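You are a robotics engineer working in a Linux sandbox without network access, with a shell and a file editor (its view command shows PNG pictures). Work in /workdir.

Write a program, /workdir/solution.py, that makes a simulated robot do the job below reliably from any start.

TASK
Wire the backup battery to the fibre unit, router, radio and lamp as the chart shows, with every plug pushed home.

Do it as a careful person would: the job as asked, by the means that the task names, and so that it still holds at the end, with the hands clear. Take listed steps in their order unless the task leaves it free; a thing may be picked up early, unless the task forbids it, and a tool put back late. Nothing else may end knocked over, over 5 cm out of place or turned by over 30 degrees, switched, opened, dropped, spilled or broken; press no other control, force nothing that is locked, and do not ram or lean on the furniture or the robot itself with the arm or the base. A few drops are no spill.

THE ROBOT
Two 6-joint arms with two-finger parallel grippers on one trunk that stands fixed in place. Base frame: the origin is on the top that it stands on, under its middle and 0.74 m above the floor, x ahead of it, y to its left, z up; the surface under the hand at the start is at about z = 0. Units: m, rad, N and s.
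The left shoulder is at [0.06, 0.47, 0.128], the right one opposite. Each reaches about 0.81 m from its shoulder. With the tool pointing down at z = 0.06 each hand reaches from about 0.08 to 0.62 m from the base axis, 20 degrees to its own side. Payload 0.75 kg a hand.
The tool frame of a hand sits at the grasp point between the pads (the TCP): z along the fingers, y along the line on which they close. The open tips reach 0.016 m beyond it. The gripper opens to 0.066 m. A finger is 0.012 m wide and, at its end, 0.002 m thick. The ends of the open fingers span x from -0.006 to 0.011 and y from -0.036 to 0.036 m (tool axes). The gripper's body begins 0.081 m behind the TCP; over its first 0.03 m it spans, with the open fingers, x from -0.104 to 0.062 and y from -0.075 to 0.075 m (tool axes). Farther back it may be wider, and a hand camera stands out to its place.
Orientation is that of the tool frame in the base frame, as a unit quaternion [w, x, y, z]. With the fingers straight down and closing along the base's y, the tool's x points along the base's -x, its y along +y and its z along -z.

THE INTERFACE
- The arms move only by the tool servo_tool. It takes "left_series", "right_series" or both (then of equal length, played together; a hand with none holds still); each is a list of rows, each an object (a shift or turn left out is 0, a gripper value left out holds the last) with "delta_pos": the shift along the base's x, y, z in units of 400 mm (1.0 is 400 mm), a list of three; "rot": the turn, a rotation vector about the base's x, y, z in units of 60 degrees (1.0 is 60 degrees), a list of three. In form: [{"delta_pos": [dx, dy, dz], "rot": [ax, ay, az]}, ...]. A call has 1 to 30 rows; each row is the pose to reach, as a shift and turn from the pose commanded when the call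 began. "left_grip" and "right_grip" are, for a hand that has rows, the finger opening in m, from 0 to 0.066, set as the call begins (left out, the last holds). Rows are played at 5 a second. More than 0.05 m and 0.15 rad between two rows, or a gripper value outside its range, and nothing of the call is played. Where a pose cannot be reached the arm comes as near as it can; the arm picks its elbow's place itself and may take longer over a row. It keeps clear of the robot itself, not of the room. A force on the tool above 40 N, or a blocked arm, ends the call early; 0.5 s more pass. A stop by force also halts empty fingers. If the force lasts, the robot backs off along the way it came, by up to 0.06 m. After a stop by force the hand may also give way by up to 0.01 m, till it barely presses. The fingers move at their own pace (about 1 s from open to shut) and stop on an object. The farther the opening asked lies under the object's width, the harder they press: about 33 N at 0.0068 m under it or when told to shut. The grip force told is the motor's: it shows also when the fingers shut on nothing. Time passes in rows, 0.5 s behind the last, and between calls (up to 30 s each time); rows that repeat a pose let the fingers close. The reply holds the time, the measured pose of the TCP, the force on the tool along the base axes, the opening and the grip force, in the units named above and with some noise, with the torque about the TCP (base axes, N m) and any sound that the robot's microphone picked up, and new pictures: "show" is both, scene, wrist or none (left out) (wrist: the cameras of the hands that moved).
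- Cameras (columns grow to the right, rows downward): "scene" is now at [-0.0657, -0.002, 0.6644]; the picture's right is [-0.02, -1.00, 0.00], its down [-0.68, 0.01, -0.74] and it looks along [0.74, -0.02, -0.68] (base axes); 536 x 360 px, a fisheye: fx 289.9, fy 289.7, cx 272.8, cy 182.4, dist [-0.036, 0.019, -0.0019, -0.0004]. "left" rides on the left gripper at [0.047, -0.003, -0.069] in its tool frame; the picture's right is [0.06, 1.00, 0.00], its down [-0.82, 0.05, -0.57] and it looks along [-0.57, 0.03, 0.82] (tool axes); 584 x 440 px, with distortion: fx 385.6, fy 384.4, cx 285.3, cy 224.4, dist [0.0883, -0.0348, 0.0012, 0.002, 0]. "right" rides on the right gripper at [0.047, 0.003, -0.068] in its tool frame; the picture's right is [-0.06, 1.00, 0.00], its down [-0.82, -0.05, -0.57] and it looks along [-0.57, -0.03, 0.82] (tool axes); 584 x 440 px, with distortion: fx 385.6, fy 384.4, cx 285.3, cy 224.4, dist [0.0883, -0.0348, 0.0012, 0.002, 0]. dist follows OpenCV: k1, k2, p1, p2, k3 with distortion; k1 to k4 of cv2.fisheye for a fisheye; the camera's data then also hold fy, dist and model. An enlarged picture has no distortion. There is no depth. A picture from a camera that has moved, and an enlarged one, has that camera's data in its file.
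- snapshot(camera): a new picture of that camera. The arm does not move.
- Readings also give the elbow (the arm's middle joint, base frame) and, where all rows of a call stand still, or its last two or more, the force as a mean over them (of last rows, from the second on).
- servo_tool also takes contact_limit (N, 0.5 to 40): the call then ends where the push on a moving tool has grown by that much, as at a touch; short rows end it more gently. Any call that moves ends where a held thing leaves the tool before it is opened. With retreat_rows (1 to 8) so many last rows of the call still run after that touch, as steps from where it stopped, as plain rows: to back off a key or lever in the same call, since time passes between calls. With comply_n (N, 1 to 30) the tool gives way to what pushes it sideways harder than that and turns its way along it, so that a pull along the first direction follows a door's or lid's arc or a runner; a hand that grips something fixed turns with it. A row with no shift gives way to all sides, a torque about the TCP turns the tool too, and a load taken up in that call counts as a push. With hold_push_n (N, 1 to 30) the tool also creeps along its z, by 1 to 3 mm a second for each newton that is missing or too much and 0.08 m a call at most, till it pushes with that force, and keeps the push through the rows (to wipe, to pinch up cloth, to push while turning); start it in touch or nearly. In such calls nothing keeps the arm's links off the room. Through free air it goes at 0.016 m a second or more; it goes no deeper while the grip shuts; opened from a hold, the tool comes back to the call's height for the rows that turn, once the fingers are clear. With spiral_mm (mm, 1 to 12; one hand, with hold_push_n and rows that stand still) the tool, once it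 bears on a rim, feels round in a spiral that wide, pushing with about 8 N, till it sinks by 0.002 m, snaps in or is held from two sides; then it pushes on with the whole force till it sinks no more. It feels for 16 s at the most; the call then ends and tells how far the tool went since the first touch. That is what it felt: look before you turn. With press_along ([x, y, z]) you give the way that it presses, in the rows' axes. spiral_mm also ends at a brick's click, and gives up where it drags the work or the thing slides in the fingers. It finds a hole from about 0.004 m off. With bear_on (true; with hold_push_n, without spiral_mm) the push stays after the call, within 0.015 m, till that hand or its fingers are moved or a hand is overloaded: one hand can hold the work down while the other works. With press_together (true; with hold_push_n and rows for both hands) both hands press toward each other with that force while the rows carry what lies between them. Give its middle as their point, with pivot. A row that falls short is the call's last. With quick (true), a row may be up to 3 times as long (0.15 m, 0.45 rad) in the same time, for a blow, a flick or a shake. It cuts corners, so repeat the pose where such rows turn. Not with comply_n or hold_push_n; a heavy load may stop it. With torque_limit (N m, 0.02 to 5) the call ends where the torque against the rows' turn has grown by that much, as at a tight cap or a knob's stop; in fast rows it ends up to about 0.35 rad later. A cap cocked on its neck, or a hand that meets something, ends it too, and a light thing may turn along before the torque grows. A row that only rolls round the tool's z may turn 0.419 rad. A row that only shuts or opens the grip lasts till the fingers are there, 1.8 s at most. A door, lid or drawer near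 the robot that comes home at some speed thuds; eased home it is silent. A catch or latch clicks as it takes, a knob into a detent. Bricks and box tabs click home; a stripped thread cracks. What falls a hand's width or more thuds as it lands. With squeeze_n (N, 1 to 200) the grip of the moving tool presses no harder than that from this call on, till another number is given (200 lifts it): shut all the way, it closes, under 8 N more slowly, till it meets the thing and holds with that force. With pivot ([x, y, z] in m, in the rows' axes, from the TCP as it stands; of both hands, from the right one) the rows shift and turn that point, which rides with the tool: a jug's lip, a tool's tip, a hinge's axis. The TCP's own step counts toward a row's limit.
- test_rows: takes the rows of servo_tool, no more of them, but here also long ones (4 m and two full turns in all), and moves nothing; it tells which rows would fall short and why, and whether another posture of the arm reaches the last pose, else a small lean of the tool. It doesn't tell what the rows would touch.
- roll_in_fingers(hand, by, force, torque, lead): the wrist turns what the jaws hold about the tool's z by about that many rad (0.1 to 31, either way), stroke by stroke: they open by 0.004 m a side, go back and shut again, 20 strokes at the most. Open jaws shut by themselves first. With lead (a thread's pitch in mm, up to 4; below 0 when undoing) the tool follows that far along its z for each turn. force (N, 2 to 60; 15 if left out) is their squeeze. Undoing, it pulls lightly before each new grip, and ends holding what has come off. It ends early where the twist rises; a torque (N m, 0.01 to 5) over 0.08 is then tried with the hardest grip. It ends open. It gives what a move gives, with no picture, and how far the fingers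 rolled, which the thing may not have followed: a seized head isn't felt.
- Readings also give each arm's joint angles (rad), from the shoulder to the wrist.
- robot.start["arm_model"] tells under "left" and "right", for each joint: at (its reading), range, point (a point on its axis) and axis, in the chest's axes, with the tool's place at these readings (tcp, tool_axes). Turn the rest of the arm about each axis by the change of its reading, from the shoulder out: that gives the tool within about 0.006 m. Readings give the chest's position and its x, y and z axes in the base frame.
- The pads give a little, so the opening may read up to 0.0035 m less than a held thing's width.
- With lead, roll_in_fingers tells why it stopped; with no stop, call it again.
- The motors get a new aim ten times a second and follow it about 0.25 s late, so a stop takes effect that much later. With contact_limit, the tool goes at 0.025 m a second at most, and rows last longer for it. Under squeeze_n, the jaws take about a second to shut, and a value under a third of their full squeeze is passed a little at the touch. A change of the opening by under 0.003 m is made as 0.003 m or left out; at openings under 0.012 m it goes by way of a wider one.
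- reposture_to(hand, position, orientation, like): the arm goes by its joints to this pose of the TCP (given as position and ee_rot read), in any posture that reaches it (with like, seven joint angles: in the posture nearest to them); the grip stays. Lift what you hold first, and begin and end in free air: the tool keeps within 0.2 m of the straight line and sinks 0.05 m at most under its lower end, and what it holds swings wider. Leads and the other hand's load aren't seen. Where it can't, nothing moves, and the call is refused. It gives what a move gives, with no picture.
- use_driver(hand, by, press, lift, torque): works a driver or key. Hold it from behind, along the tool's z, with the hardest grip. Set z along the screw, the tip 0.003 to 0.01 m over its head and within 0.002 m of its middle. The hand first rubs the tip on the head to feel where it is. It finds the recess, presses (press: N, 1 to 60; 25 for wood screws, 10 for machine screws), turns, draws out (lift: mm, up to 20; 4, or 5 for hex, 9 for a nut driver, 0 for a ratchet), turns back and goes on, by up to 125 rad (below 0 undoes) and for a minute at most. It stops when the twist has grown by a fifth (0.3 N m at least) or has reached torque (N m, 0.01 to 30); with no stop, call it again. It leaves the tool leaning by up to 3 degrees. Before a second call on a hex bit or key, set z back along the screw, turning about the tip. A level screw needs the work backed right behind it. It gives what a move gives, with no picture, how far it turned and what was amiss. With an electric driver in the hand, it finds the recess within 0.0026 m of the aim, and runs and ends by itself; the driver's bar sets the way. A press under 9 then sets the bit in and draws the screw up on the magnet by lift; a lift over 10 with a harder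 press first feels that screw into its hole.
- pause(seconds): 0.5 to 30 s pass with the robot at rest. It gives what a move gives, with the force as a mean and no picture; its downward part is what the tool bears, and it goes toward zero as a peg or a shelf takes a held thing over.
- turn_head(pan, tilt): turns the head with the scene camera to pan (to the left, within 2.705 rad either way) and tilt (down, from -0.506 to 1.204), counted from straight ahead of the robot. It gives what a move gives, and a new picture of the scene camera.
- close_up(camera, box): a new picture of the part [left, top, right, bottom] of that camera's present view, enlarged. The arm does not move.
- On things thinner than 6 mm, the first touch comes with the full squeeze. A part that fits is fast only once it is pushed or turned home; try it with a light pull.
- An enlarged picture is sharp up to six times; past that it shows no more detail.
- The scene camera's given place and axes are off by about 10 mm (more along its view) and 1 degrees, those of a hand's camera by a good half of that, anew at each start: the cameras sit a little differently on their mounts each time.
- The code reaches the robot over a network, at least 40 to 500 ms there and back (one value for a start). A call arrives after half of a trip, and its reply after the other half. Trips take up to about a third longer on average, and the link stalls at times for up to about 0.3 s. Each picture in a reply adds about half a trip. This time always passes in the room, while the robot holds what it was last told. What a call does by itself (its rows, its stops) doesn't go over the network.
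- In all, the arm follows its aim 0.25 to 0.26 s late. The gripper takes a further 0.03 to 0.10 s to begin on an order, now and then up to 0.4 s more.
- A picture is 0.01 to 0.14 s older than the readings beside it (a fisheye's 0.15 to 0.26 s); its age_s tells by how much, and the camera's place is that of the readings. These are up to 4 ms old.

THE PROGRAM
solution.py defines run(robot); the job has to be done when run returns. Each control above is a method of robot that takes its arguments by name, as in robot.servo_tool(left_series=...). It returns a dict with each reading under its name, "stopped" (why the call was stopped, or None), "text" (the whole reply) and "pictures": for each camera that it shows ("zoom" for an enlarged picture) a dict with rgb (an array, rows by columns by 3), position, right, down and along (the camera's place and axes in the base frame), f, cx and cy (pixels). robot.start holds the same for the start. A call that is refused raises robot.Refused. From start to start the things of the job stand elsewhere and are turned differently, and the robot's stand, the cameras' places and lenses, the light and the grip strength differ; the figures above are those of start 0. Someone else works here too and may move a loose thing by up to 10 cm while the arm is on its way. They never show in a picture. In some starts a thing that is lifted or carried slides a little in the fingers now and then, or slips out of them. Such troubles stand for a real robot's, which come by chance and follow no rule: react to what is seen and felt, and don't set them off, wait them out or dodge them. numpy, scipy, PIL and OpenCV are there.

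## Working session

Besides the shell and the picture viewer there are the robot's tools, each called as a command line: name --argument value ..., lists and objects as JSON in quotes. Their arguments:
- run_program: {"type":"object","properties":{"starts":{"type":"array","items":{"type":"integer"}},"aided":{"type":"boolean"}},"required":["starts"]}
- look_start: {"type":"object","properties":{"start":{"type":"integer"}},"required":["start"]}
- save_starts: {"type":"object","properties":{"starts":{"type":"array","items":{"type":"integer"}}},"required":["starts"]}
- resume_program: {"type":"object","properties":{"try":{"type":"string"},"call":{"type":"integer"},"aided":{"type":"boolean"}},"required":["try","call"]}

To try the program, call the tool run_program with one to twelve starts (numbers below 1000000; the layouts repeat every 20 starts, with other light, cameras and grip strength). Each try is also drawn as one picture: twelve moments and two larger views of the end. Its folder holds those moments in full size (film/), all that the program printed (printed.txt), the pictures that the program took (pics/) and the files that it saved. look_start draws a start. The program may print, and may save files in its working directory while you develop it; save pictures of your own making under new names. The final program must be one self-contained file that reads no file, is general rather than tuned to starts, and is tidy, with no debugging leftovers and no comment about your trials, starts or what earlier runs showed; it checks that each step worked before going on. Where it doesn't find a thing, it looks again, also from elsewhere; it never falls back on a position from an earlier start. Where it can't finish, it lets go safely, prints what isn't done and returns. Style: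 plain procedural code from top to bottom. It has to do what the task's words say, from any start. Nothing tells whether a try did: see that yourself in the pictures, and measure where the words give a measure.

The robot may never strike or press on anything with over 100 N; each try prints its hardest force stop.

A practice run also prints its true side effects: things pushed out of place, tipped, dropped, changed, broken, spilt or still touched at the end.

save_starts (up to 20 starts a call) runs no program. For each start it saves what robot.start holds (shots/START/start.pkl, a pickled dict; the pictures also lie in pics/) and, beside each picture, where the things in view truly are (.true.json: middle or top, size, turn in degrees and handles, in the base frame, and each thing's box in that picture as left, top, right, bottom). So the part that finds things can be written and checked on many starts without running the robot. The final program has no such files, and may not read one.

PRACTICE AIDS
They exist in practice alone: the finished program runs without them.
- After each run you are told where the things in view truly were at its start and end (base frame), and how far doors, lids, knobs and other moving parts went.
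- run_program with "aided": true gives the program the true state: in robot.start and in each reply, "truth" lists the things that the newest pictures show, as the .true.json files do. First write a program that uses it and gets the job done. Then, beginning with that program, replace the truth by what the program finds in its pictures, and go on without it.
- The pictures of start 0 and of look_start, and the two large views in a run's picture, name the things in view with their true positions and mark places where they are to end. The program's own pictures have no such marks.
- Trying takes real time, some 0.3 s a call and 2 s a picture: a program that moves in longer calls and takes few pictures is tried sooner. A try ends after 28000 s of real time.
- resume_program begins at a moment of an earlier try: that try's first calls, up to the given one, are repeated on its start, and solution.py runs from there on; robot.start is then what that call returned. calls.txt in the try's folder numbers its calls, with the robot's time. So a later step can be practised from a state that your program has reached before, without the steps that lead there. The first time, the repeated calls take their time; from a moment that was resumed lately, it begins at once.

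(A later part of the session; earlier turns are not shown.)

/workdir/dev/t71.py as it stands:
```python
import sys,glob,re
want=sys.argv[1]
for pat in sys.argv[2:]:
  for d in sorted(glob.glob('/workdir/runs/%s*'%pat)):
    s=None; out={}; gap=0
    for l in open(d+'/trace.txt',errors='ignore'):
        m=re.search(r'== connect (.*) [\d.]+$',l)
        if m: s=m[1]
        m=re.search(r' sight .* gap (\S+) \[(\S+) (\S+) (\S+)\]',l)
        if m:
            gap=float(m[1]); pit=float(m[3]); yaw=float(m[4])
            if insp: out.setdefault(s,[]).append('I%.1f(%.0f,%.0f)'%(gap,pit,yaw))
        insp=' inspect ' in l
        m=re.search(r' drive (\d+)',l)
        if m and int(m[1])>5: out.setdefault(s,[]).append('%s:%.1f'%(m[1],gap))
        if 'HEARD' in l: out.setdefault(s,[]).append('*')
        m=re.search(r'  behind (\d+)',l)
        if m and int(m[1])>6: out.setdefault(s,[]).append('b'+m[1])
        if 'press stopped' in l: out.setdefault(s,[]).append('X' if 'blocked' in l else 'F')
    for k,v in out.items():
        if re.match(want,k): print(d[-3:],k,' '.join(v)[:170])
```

```bash
cd /workdir; python3 dev/t71.py '.*' 076 | cut -c1-150; grep -a -A3 "inspect USB B" runs/076_start10/trace.txt | cut -c1-230 | head -24
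```

```text
t10 12 V 8:4.3 * 11:0.1 14:-0.0 I-0.1(-1,-1) I-0.1(-2,-0) I-0.1(-2,-0) I-0.1(-2,-0) I-0.1(-2,-0)
t10 router 8:2.0 * 11:0.3 14:0.1 I0.2(0,-1) I0.2(-0,-0) I0.2(-0,-0) I0.2(-0,-0) I0.2(-0,-0)
t10 9 V 8:5.3 11:4.2 * 14:0.5 17:5.8 I-0.0(-1,-1) I0.0(-1,-0) I0.1(-1,-0) I0.1(-1,-0) I0.1(-1,-0)
t10 fibre unit 8:4.1 * 11:0.2 14:-0.1 I0.2(-0,0) I0.1(-0,-0) I0.1(-0,0) I0.1(-0,0) I0.1(-0,0)
t10 USB A 8:5.5 11:3.1 14:0.0 F 17:-0.2 I0.4(4,1) I0.6(-0,-1) I0.6(-0,-1) I0.6(-0,-1) I0.7(-0,-1)
t10 radio 8:1.4 * 11:-0.9 F 14:-0.6 I-0.6(0,-0) I-0.6(-3,1) I-0.5(-3,1) I-0.6(-3,1) I-0.5(-3,1)
t10 USB B 8:4.7 11:4.2 14:0.1 F 17:-0.4 I-0.3(1,0) I-0.3(-1,0) I-0.2(-1,0) I-0.3(-1,0) I-0.3(-1,0)
t10 lamp * 8:0.5 11:0.2 I-1.7(-3,-0) I-1.7(-3,-1) I-1.4(-3,-0) I-1.6(-2,-1) I-1.6(-3,-0) I-1.5(-2,-1) I-1.5(-3,-0) I-1.6(-2,-1) I-1.7(-3,-0) I-1.6(-2,
t11 12 V 8:4.1 * 11:0.1 14:0.0 I0.0(1,-1) I0.0(-2,-0)
t11 router 8:5.6 11:4.6 * 14:0.2 17:0.1 I0.3(1,0) I0.2(-0,-1)
t11 9 V 8:5.4 11:4.5 * 14:0.4 17:-0.1 I-0.1(-1,-1) I0.3(-2,-0)
t11 fibre unit 8:4.5 * 11:0.1 14:-0.0 I0.2(-0,-0) I0.1(-0,-0)
t11 USB A 8:5.2 11:5.2 14:3.7 X 17:3.6 I3.9(1,2) b9 b12 b14 b17 X I2.7(1,4) b9 b12 b14 * b17 X I0.3(1,4) I0.7(-3,-1)
t11 radio 8:3.2 11:3.1 * 14:-0.4 F 17:-0.4 I-0.4(0,-0) I-0.3(-3,1)
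t11 USB B 8:5.7 11:3.6 14:3.4 * 17:-0.5 X 20:-0.4 I-0.3(1,-0) I-0.2(-2,-1)
t11 lamp 8:2.5 * 11:0.3 14:0.2 I0.3(1,0) I0.3(1,-0)
t12 12 V 8:4.3 * 11:0.2 14:0.1 I-0.1(-1,-0) I-0.2(-2,-0)
t12 router * 8:1.2 11:0.3 I0.3(1,-1) I0.3(-0,-1)
t12 9 V 8:4.1 * 11:0.3 14:0.2 I0.2(0,-1) I0.5(-0,-2)
t12 fibre unit 8:3.9 * 11:0.2 14:-0.3 I0.1(-0,-0) I0.1(-0,-0)
t12 USB A 8:3.8 11:1.6 * 14:-0.5 17:-0.4 I-0.2(0,-0) I-0.1(-3,-2)
t12 radio 8:3.6 11:0.1 14:-0.8 I-0.2(1,0) I-0.1(-3,2)
t12 USB B 8:4.5 11:1.0 14:-0.5 17:-0.4 I-0.2(1,1) I-0.1(-2,1)
t12 lamp 8:4.0 * 11:0.3 14:0.2 I0.4(0,1) I0.4(0,1)
t13 12 V 8:6.7 11:5.0 * 14:0.4 17:0.4 I0.2(1,0) I0.2(0,-0)
t13 router 8:1.3 11:-1.1 8:5.2 11:5.0 14:4.8 I4.6(6,-1) b9 b12 b14 b17 b20 b23 F I4.5(-0,-3) b9 b12 b14 b17 * b20 F I0.8(2,-3) I1.3(1,-1)
t13 9 V 8:2.2 * 11:0.3 14:0.3 I0.4(3,-1) I0.6(-0,-2)
t13 fibre unit * 8:0.2 11:0.4 I0.5(3,-1) I0.6(3,-1)
t13 USB A 8:5.0 11:1.1 14:2.8 X 17:3.1 I3.2(2,1) b9 * b12 b14 b17 X I0.0(-0,1) I0.1(-1,-1)
t13 radio * 8:-0.2 11:-0.5 I-0.3(0,0) I-0.2(-2,2)
t13 USB B 8:3.6 11:3.5 * 14:-0.1 17:-0.2 I-0.1(1,1) I0.1(-3,0)
t13 lamp * 8:0.3 11:0.3 I0.2(0,1) I0.1(1,1)
t14 12 V 8:5.0 11:4.1 * 14:0.2 X 17:0.1 I-0.2(-0,-1) I-0.2(-1,-1)
t14 router 8:2.6 * 11:0.8 14:0.8 I0.2(3,0) I0.0(3,1) I0.2(3,0) I-1.8(-1,1)
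t14 9 V 8:4.1 * 11:0.3 14:0.1 I-0.1(0,-1) I-0.1(-1,-1)
t14 fibre unit * 8:0.5 11:0.5 I0.1(1,0) I0.1(1,0)
t14 USB A 8:4.7 11:2.1 * 14:-0.5 F 17:-0.5 I-0.3(0,1) I-0.0(-2,-1)
t14 radio 8:0.3 11:-0.7 I-0.1(1,0) I-0.1(-2,2)
t14 USB B 8:3.6 11:3.1 14:3.0 * 17:-0.4 F 20:-0.4 I-0.1(-0,1) I-0.1(-2,1)
t14 lamp 8:4.5 * 11:0.4 14:0.3 I0.3(0,0) I0.3(-0,0)
t15 12 V 8:4.0 * 11:0.1 14:0.0 I0.1(-1,-0) I-0.1(-1,-0)
t15 router 8:5.1 * 11:0.4 14:0.2 I0.2(1,-1) I0.1(-0,-1)
t15 9 V 8:5.6 11:4.9 * 14:0.2 17:0.1 I0.1(0,-0) I-0.0(-1,-0)
t15 fibre unit 8:4.9 * 11:1.0 14:0.1 I0.1(0,-0) I0.0(0,-1)
t15 USB A 8:4.4 11:3.9 14:1.3 * X 17:-0.3 I0.2(2,2) I0.4(-1,-1)
t15 radio 8:3.5 * 11:-0.6 14:-0.6 I-0.3(0,0) I-0.2(-2,2)
t15 USB B 8:4.6 11:2.3 14:1.7 * 17:-0.3 X 20:-0.3 I-0.2(1,0) I-0.0(-2,-1)
t15 lamp 8:2.8 * 11:0.3 14:0.1 I0.3(1,0) I0.3(1,-0)
t16 12 V 8:2.4 * 11:0.2 14:0.2 I-1.5(-0,-0) I-0.0(-1,0) I0.2(-1,0) I0.1(-1,1) I-0.0(-1,0)
t16 router 8:5.1 * 11:0.4 14:0.4 I-1.5(-2,-0) I-2.0(-5,-1) I0.3(-0,-1) I0.3(0,-1) I0.3(0,-1)
t16 9 V 8:5.9 11:5.0 14:4.5 * 17:0.7 F 20:0.5 I0.5(-1,-2) I0.4(-2,-1) I0.5(-2,-1) I0.5(-1,-1) I0.5(-1,-1)
t16 fibre unit 8:4.0 * 11:0.3 14:-0.0 I0.4(-0,-1) I0.4(-0,-1) I0.4(-0,-0) I0.4(-0,-0) I0.3(-0,-1) I0.4(-0,-1)
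t16 USB A 8:5.7 11:5.5 14:5.5 X 17:5.2 I5.0(2,-3) b9 b12 * b14 b17 X I-0.3(-1,-2) I-0.2(-2,-2) I-0.2(-2,-2) I-0.2(-2,-2) I-0.2(-2,-2)
t16 radio 8:3.8 11:3.0 * 14:-0.7 F 17:-0.7 I-0.3(1,1) I9.2(-5,16) I9.2(1,13) I9.2(-6,17) I-5.0(-2,-1) I9.2(-6,17) I8.8(-6,17) I9.2(-6,16) * I-3.5(7,1)
t16 USB B 8:4.2 * 11:-0.3 14:-0.7 I-0.5(0,0) I-0.4(-3,-1) I-0.4(-3,-1) I-0.3(-3,-1) I-0.4(-3,-2)
t16 lamp * 8:0.3 11:0.3 I0.2(1,1) I0.1(0,1) I0.1(1,1) I0.1(0,1) I0.1(0,1)
t17 12 V 8:5.4 11:3.7 * 14:0.2 X 17:0.1 I0.2(0,-1) I0.1(-1,0)
t17 router 8:4.4 * 11:0.3 14:0.2 I-2.0(-3,-1) I0.4(-0,1)
t17 9 V 8:4.0 * 11:0.5 14:0.4 I0.0(0,-2) I0.4(-1,-1)
t17 fibre unit * 8:0.2 11:-0.0 I0.1(-0,-0) I0.1(-0,-0)
t17 USB A 8:4.3 11:3.0 * 14:-0.6 F 17:-0.6 I-0.0(0,1) I0.1(-2,-0)
t17 radio 8:3.3 * 11:-0.5 14:-0.6 I-0.2(1,1) I-0.1(-3,2)
t17 USB B 8:4.5 11:3.8 * 14:-0.4 F 17:-0.4 I-0.2(1,1) I-0.2(-2,1)
t17 lamp 8:4.8 * 11:0.5 14:0.3 I0.5(2,1) I0.3(1,1)
t18 12 V 8:5.6 11:4.5 * 14:0.8 X 17:0.2 I0.1(-0,-2) I0.2(-2,-0)
t18 router 8:5.8 11:5.0 14:4.5 * 17:0.6 I0.5(-2,-1) I0.5(-1,-1)
t18 9 V * 8:0.2 11:0.3 I0.4(2,-1) I0.5(-0,-2)
t18 fibre unit 8:1.9 * 11:0.1 14:-0.1 I0.2(-0,-0) I0.2(-0,-0)
t18 USB A 8:5.7 11:1.7 * 14:-0.6 F 17:-0.5 I-0.3(-1,0) I-0.1(-3,-1)
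t18 radio 8:4.1 11:-0.1 14:-0.8 I-0.1(1,0) I-0.0(-3,2)
t18 USB B 8:4.6 11:1.5 * 14:1.3 17:-3.0 I-0.1(1,0) I-0.1(-2,1)
t18 lamp 8:4.4 * 11:0.5 14:0.2 I0.7(1,0) I0.7(1,0)
t19 12 V * 8:0.9 11:0.1 I0.1(0,-1) I0.1(-1,-0) I0.1(-2,0)
t19 router 8:5.0 * 11:0.2 14:0.1 I0.3(1,-1) I0.3(-0,-1) I0.2(-0,-1)
t19 9 V 8:5.1 11:3.9 * 14:0.3 X 17:0.2 I0.3(-0,-1) I0.2(-1,-1) I0.3(-1,-1)
t19 fibre unit 8:4.7 * 11:0.2 14:-0.1 I0.2(-1,-0) I0.1(-1,-0) I0.1(-1,-0)
t19 USB A 8:4.6 11:4.1 14:3.9 X 17:3.7 I3.8(1,2) b9 b12 * b14 b17 X I0.0(-0,2) I0.2(-3,-3) I0.2(-3,-3)
t19 radio 8:3.1 11:2.4 * 14:-0.1 F 17:-0.1 I-0.0(2,1) I2.6(-4,1) b9 b12 b14 b17 b20 F I-0.1(1,0) I-0.2(2,0)
t19 USB B 8:4.6 11:-0.2 14:-0.7 I-0.2(1,-0) I-0.1(-2,-1) I-0.1(-2,-1)
t19 lamp * 8:1.1 11:0.1 I0.2(1,-0) I0.1(0,0) I0.1(0,-0)
633 1112 inspect USB B {'hand': 'left', 'facing': 180, 'pitch': 18, 'roll': 0, 'lean': 0, 'cost': np.float64(32.690375448739736)} 0.9795 [10.64 2.235 -0.2827] [-0.000 1.118 -0.002]
634 1112  sight 0.5918 miss [10.64 -0.2464 -1.082] gap -0.347 [-0.004 1.119 0.000] at [315.4 106.3 52.81] [-4.146 1.412 -3.434] F [-9.7 9.5 -2.3]
634 1112 == connect lamp 1112
636 1118 look left 0.53 [[0.4134 0.516 1.6]]
--
778 1390 inspect USB B {'hand': 'left', 'facing': 180, 'pitch': 18, 'roll': 0, 'lean': 0, 'cost': np.float64(32.690375448739736)} 0.9776 [10.83 2.362 -0.094] [-0.003 -1.43 0.2313]
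779 1390  sight 0.5905 miss [10.83 -0.2499 -1.055] gap -0.2911 [-0.007 -1.429 0.2328] at [315.4 106.2 52.98] [-4.145 1.412 -3.434] F [-9.3 9 -0.7]
779 1390 == connect lamp 1390
781 1394 inspect lamp {'hand': 'left', 'facing': 180, 'pitch': 18, 'roll': 0, 'lean': 10, 'cost': np.float64(31.242260921038536)} 0.9669 [18.91 2.546 -1.19] [0.010 -2.907 -0.3991]
--
874 1586 inspect USB B {'hand': 'left', 'facing': 180, 'pitch': 18, 'roll': 0, 'lean': 0, 'cost': np.float64(32.690375448739736)} 0.9771 [10.6 2.468 -0.067] [-0.002 -1.296 0.1739]
875 1586  sight 0.5915 miss [10.6 0.1011 -0.9034] gap -0.2458 [-0.004 -1.296 0.176] at [315.4 106.4 52.84] [-4.143 1.411 -3.434] F [-9.9 9.6 -1.2]
875 1586 == connect lamp 1586
877 1590 inspect lamp {'hand': 'left', 'facing': 180, 'pitch': 18, 'roll': 0, 'lean': 10, 'cost': np.float64(31.242260921038536)} 0.9523 [18.83 2.393 -1.04] [0.009 -2.861 -0.3426]
--
970 1779 inspect USB B {'hand': 'left', 'facing': 180, 'pitch': 18, 'roll': 0, 'lean': 0, 'cost': np.float64(32.690375448739736)} 0.9793 [10.77 2.6 -0.2119] [-0.002 -1.418 0.1816]
971 1779  sight 0.5936 miss [10.77 -0.3142 -1.011] gap -0.2825 [-0.007 -1.417 0.1837] at [315.3 105.9 52.84] [-4.146 1.412 -3.434] F [-10.6 9 -2.1]
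971 1779 == connect lamp 1779
973 1783 inspect lamp {'hand': 'left', 'facing': 180, 'pitch': 18, 'roll': 0, 'lean': 10, 'cost': np.float64(31.242260921038536)} 0.9547 [18.53 2.424 -0.8616] [0.009 -2.765 -0.3755]
--
1066 1974 inspect USB B {'hand': 'left', 'facing': 180, 'pitch': 18, 'roll': 0, 'lean': 0, 'cost': np.float64(32.690375448739736)} 0.9773 [10.57 2.587 -0.4393] [-0.003 -1.46 0.217]
1067 1974  sight 0.5935 miss [10.57 -0.2843 -0.8518] gap -0.2781 [-0.007 -1.46 0.2189] at [315.3 105.9 52.45] [-4.146 1.412 -3.434] F [-9 7.8 -0.7]
1067 1974 == connect lamp 1974
1069 1978 inspect lamp {'hand': 'left', 'facing': 180, 'pitch': 18, 'roll': 0, 'lean': 10, 'cost': np.float64(31.242260921038536)} 0.9649 [18.91 2.735 -0.7185] [0.008 -3.043 -0.3184]
```

View /workdir/runs/076_start10/film.png

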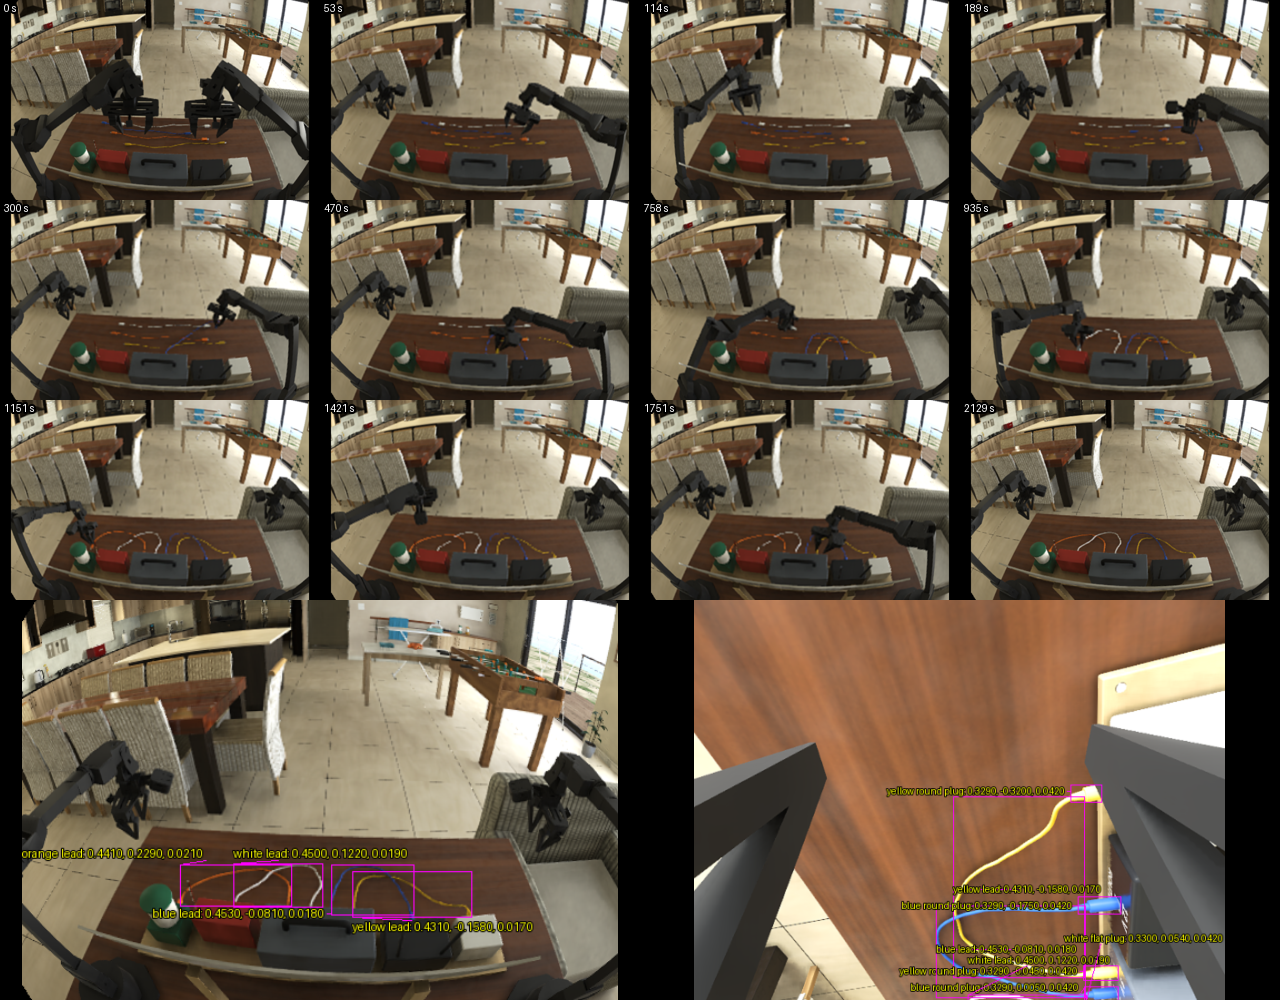

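```bash
cd /workdir; awk '$1>=655 && $1<=690' runs/076_start10/trace.txt | grep -a -v "held\|hole" | cut -c1-200; echo; awk '$1>=100 && $1<=290' runs/076_start13/trace.txt | grep -a -v "held\|hole\|recog" | cut -c1-180
```

```text
656 1155  sight 0.9441 miss [-23.78 0.002 0.6458] gap 31.83 [0.3049 0.028 0.035] at [322.2 373.7 48.16] [-4.902 -1.208 -2.215] F [11 -1 -2.5]
659 1158  sight 0.9183 miss [-16.87 -0.079 0.1428] gap 25.93 [0.2125 -0.11 0.3189] at [321.4 373.4 48.2] [-4.901 -1.211 -2.213] F [9.9 0.1 -1.8]
661 1161  sight 0.9115 miss [-11.78 -0.2782 0.7193] gap 19.83 [0.032 -0.020 -0.018] at [321.4 373.1 48.06] [-4.901 -1.212 -2.212] F [9.3 -0.1 -2.2]
663 1164  sight 0.933 miss [-7.151 -0.5184 0.2791] gap 15.99 [0.024 -0.071 -0.2036] at [321.4 372.7 48.35] [-4.901 -1.213 -2.211] F [9.5 0.6 -1.7]
665 1166  sight 0.9407 miss [-4.119 -0.7377 0.7773] gap 12.13 [-0.022 0.1787 -0.1867] at [321.4 372.5 48.29] [-4.9 -1.213 -2.21] F [10.1 0.5 -2.6]
668 1169  sight 0.9447 miss [0.6273 0.1296 -0.2983] gap 8.898 [-0.041 1.581 0.6501] at [321.4 372.3 48.16] [-4.9 -1.214 -2.209] F [10.9 -0.3 -1.4]
668 1169 drive 2 [0.000 0.000] False slid 0.2377
671 1172  sight 0.9899 miss [4.13 0.3442 -0.6334] gap 5.982 [-0.2581 1.044 0.8355] at [321.4 372.4 48.46] [-4.897 -1.213 -2.208] F [15 1.1 -0.7]
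671 1172 drive 5 [0.2294 -0.5793] True slid 0.1866
672 1174 HEARD servo_tool snap
674 1174  sight 0.9446 miss [8.469 0.052 0.2906] gap 0.5015 [-0.1734 -0.7145 0.067] at [320.4 371.9 47.8] [-4.896 -1.213 -2.207] F [20.9 -0.3 -0.2]
674 1174 drive 8 [0.5407 -1.199] True slid 0.3885
677 1177  sight 0.9883 miss [9.307 0.1991 -0.1868] gap 0.1934 [-0.1213 0.4531 0.4476] at [320.8 371.9 47.98] [-4.894 -1.214 -2.206] F [29.4 -0.3 0.3]
677 1177 drive 11 [0.5407 -1.199] True slid 4.426
681 1185 == connect lamp 1185
685 1198 inspect lamp {'hand': 'left', 'facing': 180, 'pitch': 18, 'roll': 0, 'lean': 10, 'cost': np.float64(31.242260921038536)} 0.9634 [18.72 2.512 -1.177] [0.006 -3.133 -0.2276]
686 1198  sight 0.629 miss [18.72 -1.008 -4.651] gap -1.658 [0.005 -3.133 -0.2278] at [322 370.5 51.92] [-4.903 -1.207 -2.214] F [3.7 -1 3.1]
688 1201 inspect lamp {'hand': 'left', 'facing': 180, 'pitch': 18, 'roll': 0, 'lean': 10, 'cost': np.float64(31.242260921038536)} 0.9614 [19.51 3.051 -1.073] [0.013 -2.722 -0.5409]
689 1201  sight 0.587 miss [19.51 -1.221 -6.004] gap -1.707 [0.011 -2.722 -0.5407] at [322 369.8 53.44] [-4.903 -1.207 -2.215] F [-0.7 -0.2 -7.1]

101 186  sight 0.7822 miss [1.797 1.723 -0.7624] gap 8.438 [-0.045 0.3778 1.649] at [267.3 -41.59 44.24] [1.932 -0.1358 0.7707] F [8.3 13.3 -1.9]
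101 186 drive 2 [0.000 0.000] False slid -0.096
104 188  sight 0.9023 miss [3.241 1.307 -0.5782] gap 6.735 [-0.055 0.4439 1.504] at [267.3 -41.48 44.24] [1.933 -0.1358 0.7712] F [12.1 6.3 -5.9]
104 188 drive 5 [-1.09 0.6907] False slid -0.2418
107 190  sight 0.9376 miss [3.261 1.199 -0.6329] gap 6.692 [0.004 1.165 1.123] at [267.3 -41.41 44.29] [1.935 -0.1358 0.7723] F [20.6 13.6 -5.6]
107 190 drive 8 [-1.767 1.121] True slid -0.174
110 192  sight 0.9943 miss [5.715 -0.2652 -1.919] gap 4.985 [0.1116 7.653 0.285] at [266.5 -40.97 43.78] [1.937 -0.1359 0.7734] F [16.2 4.3 -7.1]
110 192 drive 11 [-2.667 0.4306] True slid 0.8516
111 194 HEARD servo_tool snap
113 194  sight 0.9933 miss [8.965 0.2419 -0.2058] gap 0.4443 [0.221 1.153 0.476] at [264.2 -40.37 42.09] [1.938 -0.1359 0.7743] F [23.8 10.6 1.6]
113 194 drive 14 [-2.508 -4.092] True slid 1.924
116 197  sight 0.9888 miss [8.73 0.2865 0.049] gap 0.4022 [0.2065 1.017 0.097] at [263.9 -39.86 41.78] [1.939 -0.136 0.775] F [28.8 14 2.8]
116 197 drive 17 [-2.508 -4.092] True slid 7.125
120 203 == connect 12 V 203.3
122 205 inspect 12 V {'hand': 'right', 'facing': 180, 'pitch': 18, 'roll': 0, 'lean': 10, 'cost': np.float64(32.577578788279425)} 0.9695 [12.63 -0.8399 -2.048] [0.001 0.9311 0.1766
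123 205  sight 0.8086 miss [12.63 -0.6606 -2.863] gap 0.1591 [0.001 0.9306 0.1769] at [268.4 -41.95 44.77] [1.927 -0.1161 0.7691] F [3.1 3.4 2.7]
123 205 == connect router 205.2
125 210 look right -0.4355 [[0.3723 -0.4455 1.6]]
128 214 shift [0.3722 -0.4447 0.010] -113.8 to [0.4223 -0.2378 0.006] 145 {'hand': 'right', 'facing': 0, 'pitch': 0, 'roll': 0}
131 220 pick blue round {'hand': 'right', 'facing': 0, 'pitch': 0, 'roll': 0} [0.3706 -0.4448 0.009] -114.7 0.000 [0 0] [0 0] 
136 228  down [-2.21 -2.067 -0.7378] 0.018
138 232  trail [0.5485 -0.3262 0.066] [0.4256 -0.2401 0.016]
144 247 == connect router 246.8
148 260 look right -0.2378 [[0.4193 -0.2358 1.6]]
152 266 pick blue round {'hand': 'right', 'facing': 180, 'pitch': 18, 'roll': 0, 'lean': 0, 'cost': np.float64(27.837152787648314)} [0.4243 -0.2399 0.010] 138.9 -0.005 [0 0] [0 0] 
157 275  down [1.238 -0.6774 0.667] 0.022
163 283  sight 0.9909 miss [-27.23 -1.846 0.067] gap 36.55 [0.1126 -0.7901 0.3145] at [269 -223 43.52] [1.642 -0.1404 0.9508] F [1.7 1 4.8]
165 285  sight 0.9545 miss [-24.33 -0.6975 2.69] gap 29.89 [-0.2605 2.145 0.4085] at [269.1 -223.1 44.04] [1.671 0.1252 0.8201] F [8 6.6 -2.1]
167 287  sight 0.9233 miss [-15.77 -0.2366 -1.109] gap 26.56 [0.4002 -0.032 0.1774] at [269 -222.9 43.99] [1.796 0.3769 0.7498] F [-0.4 -0.6 1.5]
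170 289  sight 0.8411 miss [-15.23 -0.011 1.992] gap 22.01 [-0.2099 0.321 -0.065] at [268.1 -222.8 43.74] [1.796 0.3717 0.7489] F [8.8 6.2 -2.1]
172 291  sight 0.8889 miss [-10.73 -0.6018 1.103] gap 18.67 [-0.1803 0.3084 -0.002] at [268.1 -222.7 43.99] [1.795 0.3643 0.748] F [8.4 6.4 -1.4]
174 293  sight 0.8738 miss [-7.587 0.2208 1.076] gap 15.6 [-0.1721 0.1882 -0.039] at [268.1 -222.8 44.08] [1.795 0.3619 0.7473] F [5.1 3.4 -3.1]
176 295  sight 0.8681 miss [-1.755 1.402 0.7058] gap 10.28 [0.072 -0.2412 0.091] at [268.1 -222.7 44.28] [1.795 0.3619 0.7472] F [7.5 6.1 -2.4]
179 297  sight 0.8594 miss [3.575 0.9432 -1.093] gap 7.572 [0.029 -6.044 0.6284] at [268.1 -222.7 44.58] [1.796 0.3621 0.7475] F [8.4 6.2 -1.8]
179 297 drive 2 [0.000 0.000] False slid -1.967
182 299  sight 0.9973 miss [4.953 -1.519 3.615] gap 0.5933 [-0.5127 1.181 -0.4679] at [268.1 -222.1 44.77] [1.795 0.3621 0.7473] F [10.7 5.3 -7.4]
182 299 drive 5 [-0.761 4.887] True slid 0.522
185 301  retake 0.000 2
186 301  retake 0.000 2
187 301  retake 0.000 2
188 301  retake 0.000 1
188 301  sight 0.000 miss [11.52 -2.27 1.18] gap 1.26 [-0.6083 -2.424 -0.5134] at [271.8 -222.8 48.34] [1.795 0.3621 0.7473] F [20.9 9.1 -5.6]
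188 301 drive 8 [-0.761 4.887] True slid -2.209
191 304  sight 0.9897 miss [7.999 -0.3409 1.213] gap -1.065 [-0.5106 12.94 -2.718] at [272.9 -223.6 49.68] [1.796 0.362 0.7476] F [20 6.5 -3.4]
191 304 drive 11 [1.909 5] True slid 2.981
195 311 == connect router 310.6
197 312 inspect router {'hand': 'right', 'facing': 180, 'pitch': 18, 'roll': 0, 'lean': 0, 'cost': np.float64(28.18131948108926)} 0.3825 [16.24 -4.428 7.913] [0.3865 -3.935 -11.21]
199 315 inspect router {'hand': 'right', 'facing': 180, 'pitch': 18, 'roll': 0, 'lean': 0, 'cost': np.float64(28.18131948108926)} 0.443 [9.29 -2.145 20.04] [1.349 -24.37 -6.239]
201 319 look right -0.2228 [[0.3103 -0.2298 1.6]]
204 322 shift [0.3129 -0.2308 0.010] 125.8 to [0.4223 -0.2379 0.006] 130 {'hand': 'right', 'facing': 0, 'pitch': -10, 'roll': 0}
209 338 pick blue round {'hand': 'right', 'facing': 0, 'pitch': -10, 'roll': 0} [0.312 -0.2267 0.008] 125.6 0.000 [0 0] [0 0] 
214 346  down [0.2005 -0.9308 -0.4718] 0.018
216 350  trail [0.5225 -0.3573 0.066] [0.4261 -0.2424 0.016]
222 364 == connect router 363.6
225 372 inspect router {'hand': 'right', 'facing': 180, 'pitch': 18, 'roll': 0, 'lean': 0, 'cost': np.float64(28.18131948108926)} 0.4218 [8.999 -1.979 20.41] [1.529 -29.94 -5.712]
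227 375 inspect router {'hand': 'right', 'facing': 180, 'pitch': 18, 'roll': 0, 'lean': 0, 'cost': np.float64(28.18131948108926)} 0.4232 [15.74 -4.609 11.73] [0.3281 -3.679 -10.19]
229 379 look right -0.2379 [[0.4233 -0.2379 1.6]]
233 385 pick blue round {'hand': 'right', 'facing': 180, 'pitch': 18, 'roll': 0, 'lean': 0, 'cost': np.float64(27.837152787648314)} [0.4265 -0.2415 0.009] 127.1 -0.005 [0 0] [0 0] 
238 393  down [-0.3282 0.1151 1.543] 0.021
244 402  sight 0.9892 miss [-27.79 0.004 1.261] gap 35.62 [0.003 -3.832 0.7984] at [270 -223.3 43.52] [1.754 0.030 0.8914] F [1.4 1 3.5]
246 404  sight 0.9572 miss [-26.16 0.078 2.284] gap 32.24 [-0.1108 1.893 0.1194] at [268.9 -223.3 44.41] [1.643 0.069 0.9232] F [8 6.6 -1.7]
248 406  sight 0.9238 miss [-18.78 -0.016 -2.078] gap 30.95 [0.051 0.165 0.2746] at [268.9 -223.2 44.07] [1.761 0.4715 0.6387] F [0.3 -0.1 3.4]
251 409  sight 0.8761 miss [-13.89 -0.085 -0.7864] gap 24.29 [0.029 -0.1521 0.1283] at [268 -222.6 43.32] [1.762 0.4629 0.6378] F [1.4 0.8 2.4]
253 411  sight 0.8559 miss [-13.45 0.1241 2.147] gap 19.95 [-0.1767 0.2379 -0.2787] at [268 -222.8 43.59] [1.762 0.4555 0.6368] F [7.1 5.4 -3.6]
255 413  sight 0.8827 miss [-7.274 0.018 1.182] gap 15.08 [-0.060 0.301 -0.1775] at [268 -222.5 43.87] [1.763 0.4516 0.6366] F [8.9 6.4 -1.3]
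257 416  sight 0.8495 miss [-3.691 1.103 1.204] gap 11.52 [-0.1565 0.4248 -0.2978] at [268 -222.5 43.99] [1.765 0.4518 0.637] F [9.4 7.2 -2.1]
260 418  sight 0.9429 miss [0.7634 0.3352 0.8045] gap 7.675 [-0.095 -0.5235 0.111] at [268 -222.5 44.18] [1.768 0.452 0.6385] F [2.9 1.8 -3.6]
260 418 drive 2 [0.000 0.000] False slid -0.2247
263 420  sight 0.9896 miss [4.949 -0.6199 -0.6337] gap 5.056 [0.039 0.060 0.2629] at [268 -222.5 44.4] [1.769 0.452 0.6394] F [7.2 2.9 -6.6]
263 420 drive 5 [-0.3362 -0.6552] True slid 0.1764
266 422  sight 0.9938 miss [6.694 -0.7021 -2.804] gap 5.214 [0.042 4.491 -0.7727] at [267.3 -222.2 43.78] [1.771 0.4519 0.6399] F [21.5 12.3 -4.2]
266 422 drive 8 [0.4393 -0.6909] True slid 0.1765
269 424  sight 0.9919 miss [4.409 -0.026 -0.5605] gap 4.974 [-0.1998 4.864 -1.163] at [264.2 -221 41.55] [1.773 0.4517 0.6413] F [26.4 10.8 4]
269 424 drive 11 [0.2431 -3.35] True slid 0.5318
272 426  sight 0.9927 miss [3.159 0.4501 0.6656] gap 4.796 [0.024 5.773 -1.603] at [263.5 -220.9 40.91] [1.775 0.4515 0.6424] F [22.4 5.7 1.8]
272 426 drive 14 [-0.5404 -5] True slid 3.694
276 433 == connect router 432.8
278 434 inspect router {'hand': 'right', 'facing': 180, 'pitch': 18, 'roll': 0, 'lean': 0, 'cost': np.float64(28.179620060320715)} 0.9686 [7.374 -1.35 -3.104] [-0.074 6.381 -1.336]
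279 434  sight 0.7687 miss [7.374 -0.2613 -2.859] gap 4.552 [-0.073 6.381 -1.337] at [268.9 -222.1 43.86] [1.762 0.4713 0.6397] F [-4 -3.1 2.6]
285 447 behind 0.006 [-0.5638 -0.1771 0.3122]
285 447  behind 6 [4.685 -0.5471 5.165] [0.000 0.000] [6.8 5.2 -0.1]
286 449  behind 9 [4.723 -0.095 2.053] [0.4596 -1.859] [13.7 2.9 0.6]
287 450  behind 12 [4.929 0.882 0.9111] [0.5392 -2.598] [19.6 5.1 0.2]
288 452  behind 14 [5.136 1.275 0.6516] [-0.2017 -2.926] [20.4 2.5 0.6]
289 454  behind 17 [5.561 1.765 0.7693] [-1.273 -3.161] [23.2 2 1]
290 455  behind 20 [5.653 1.424 0.5797] [-2.755 -3.438] [35.3 5.3 1.9]
```

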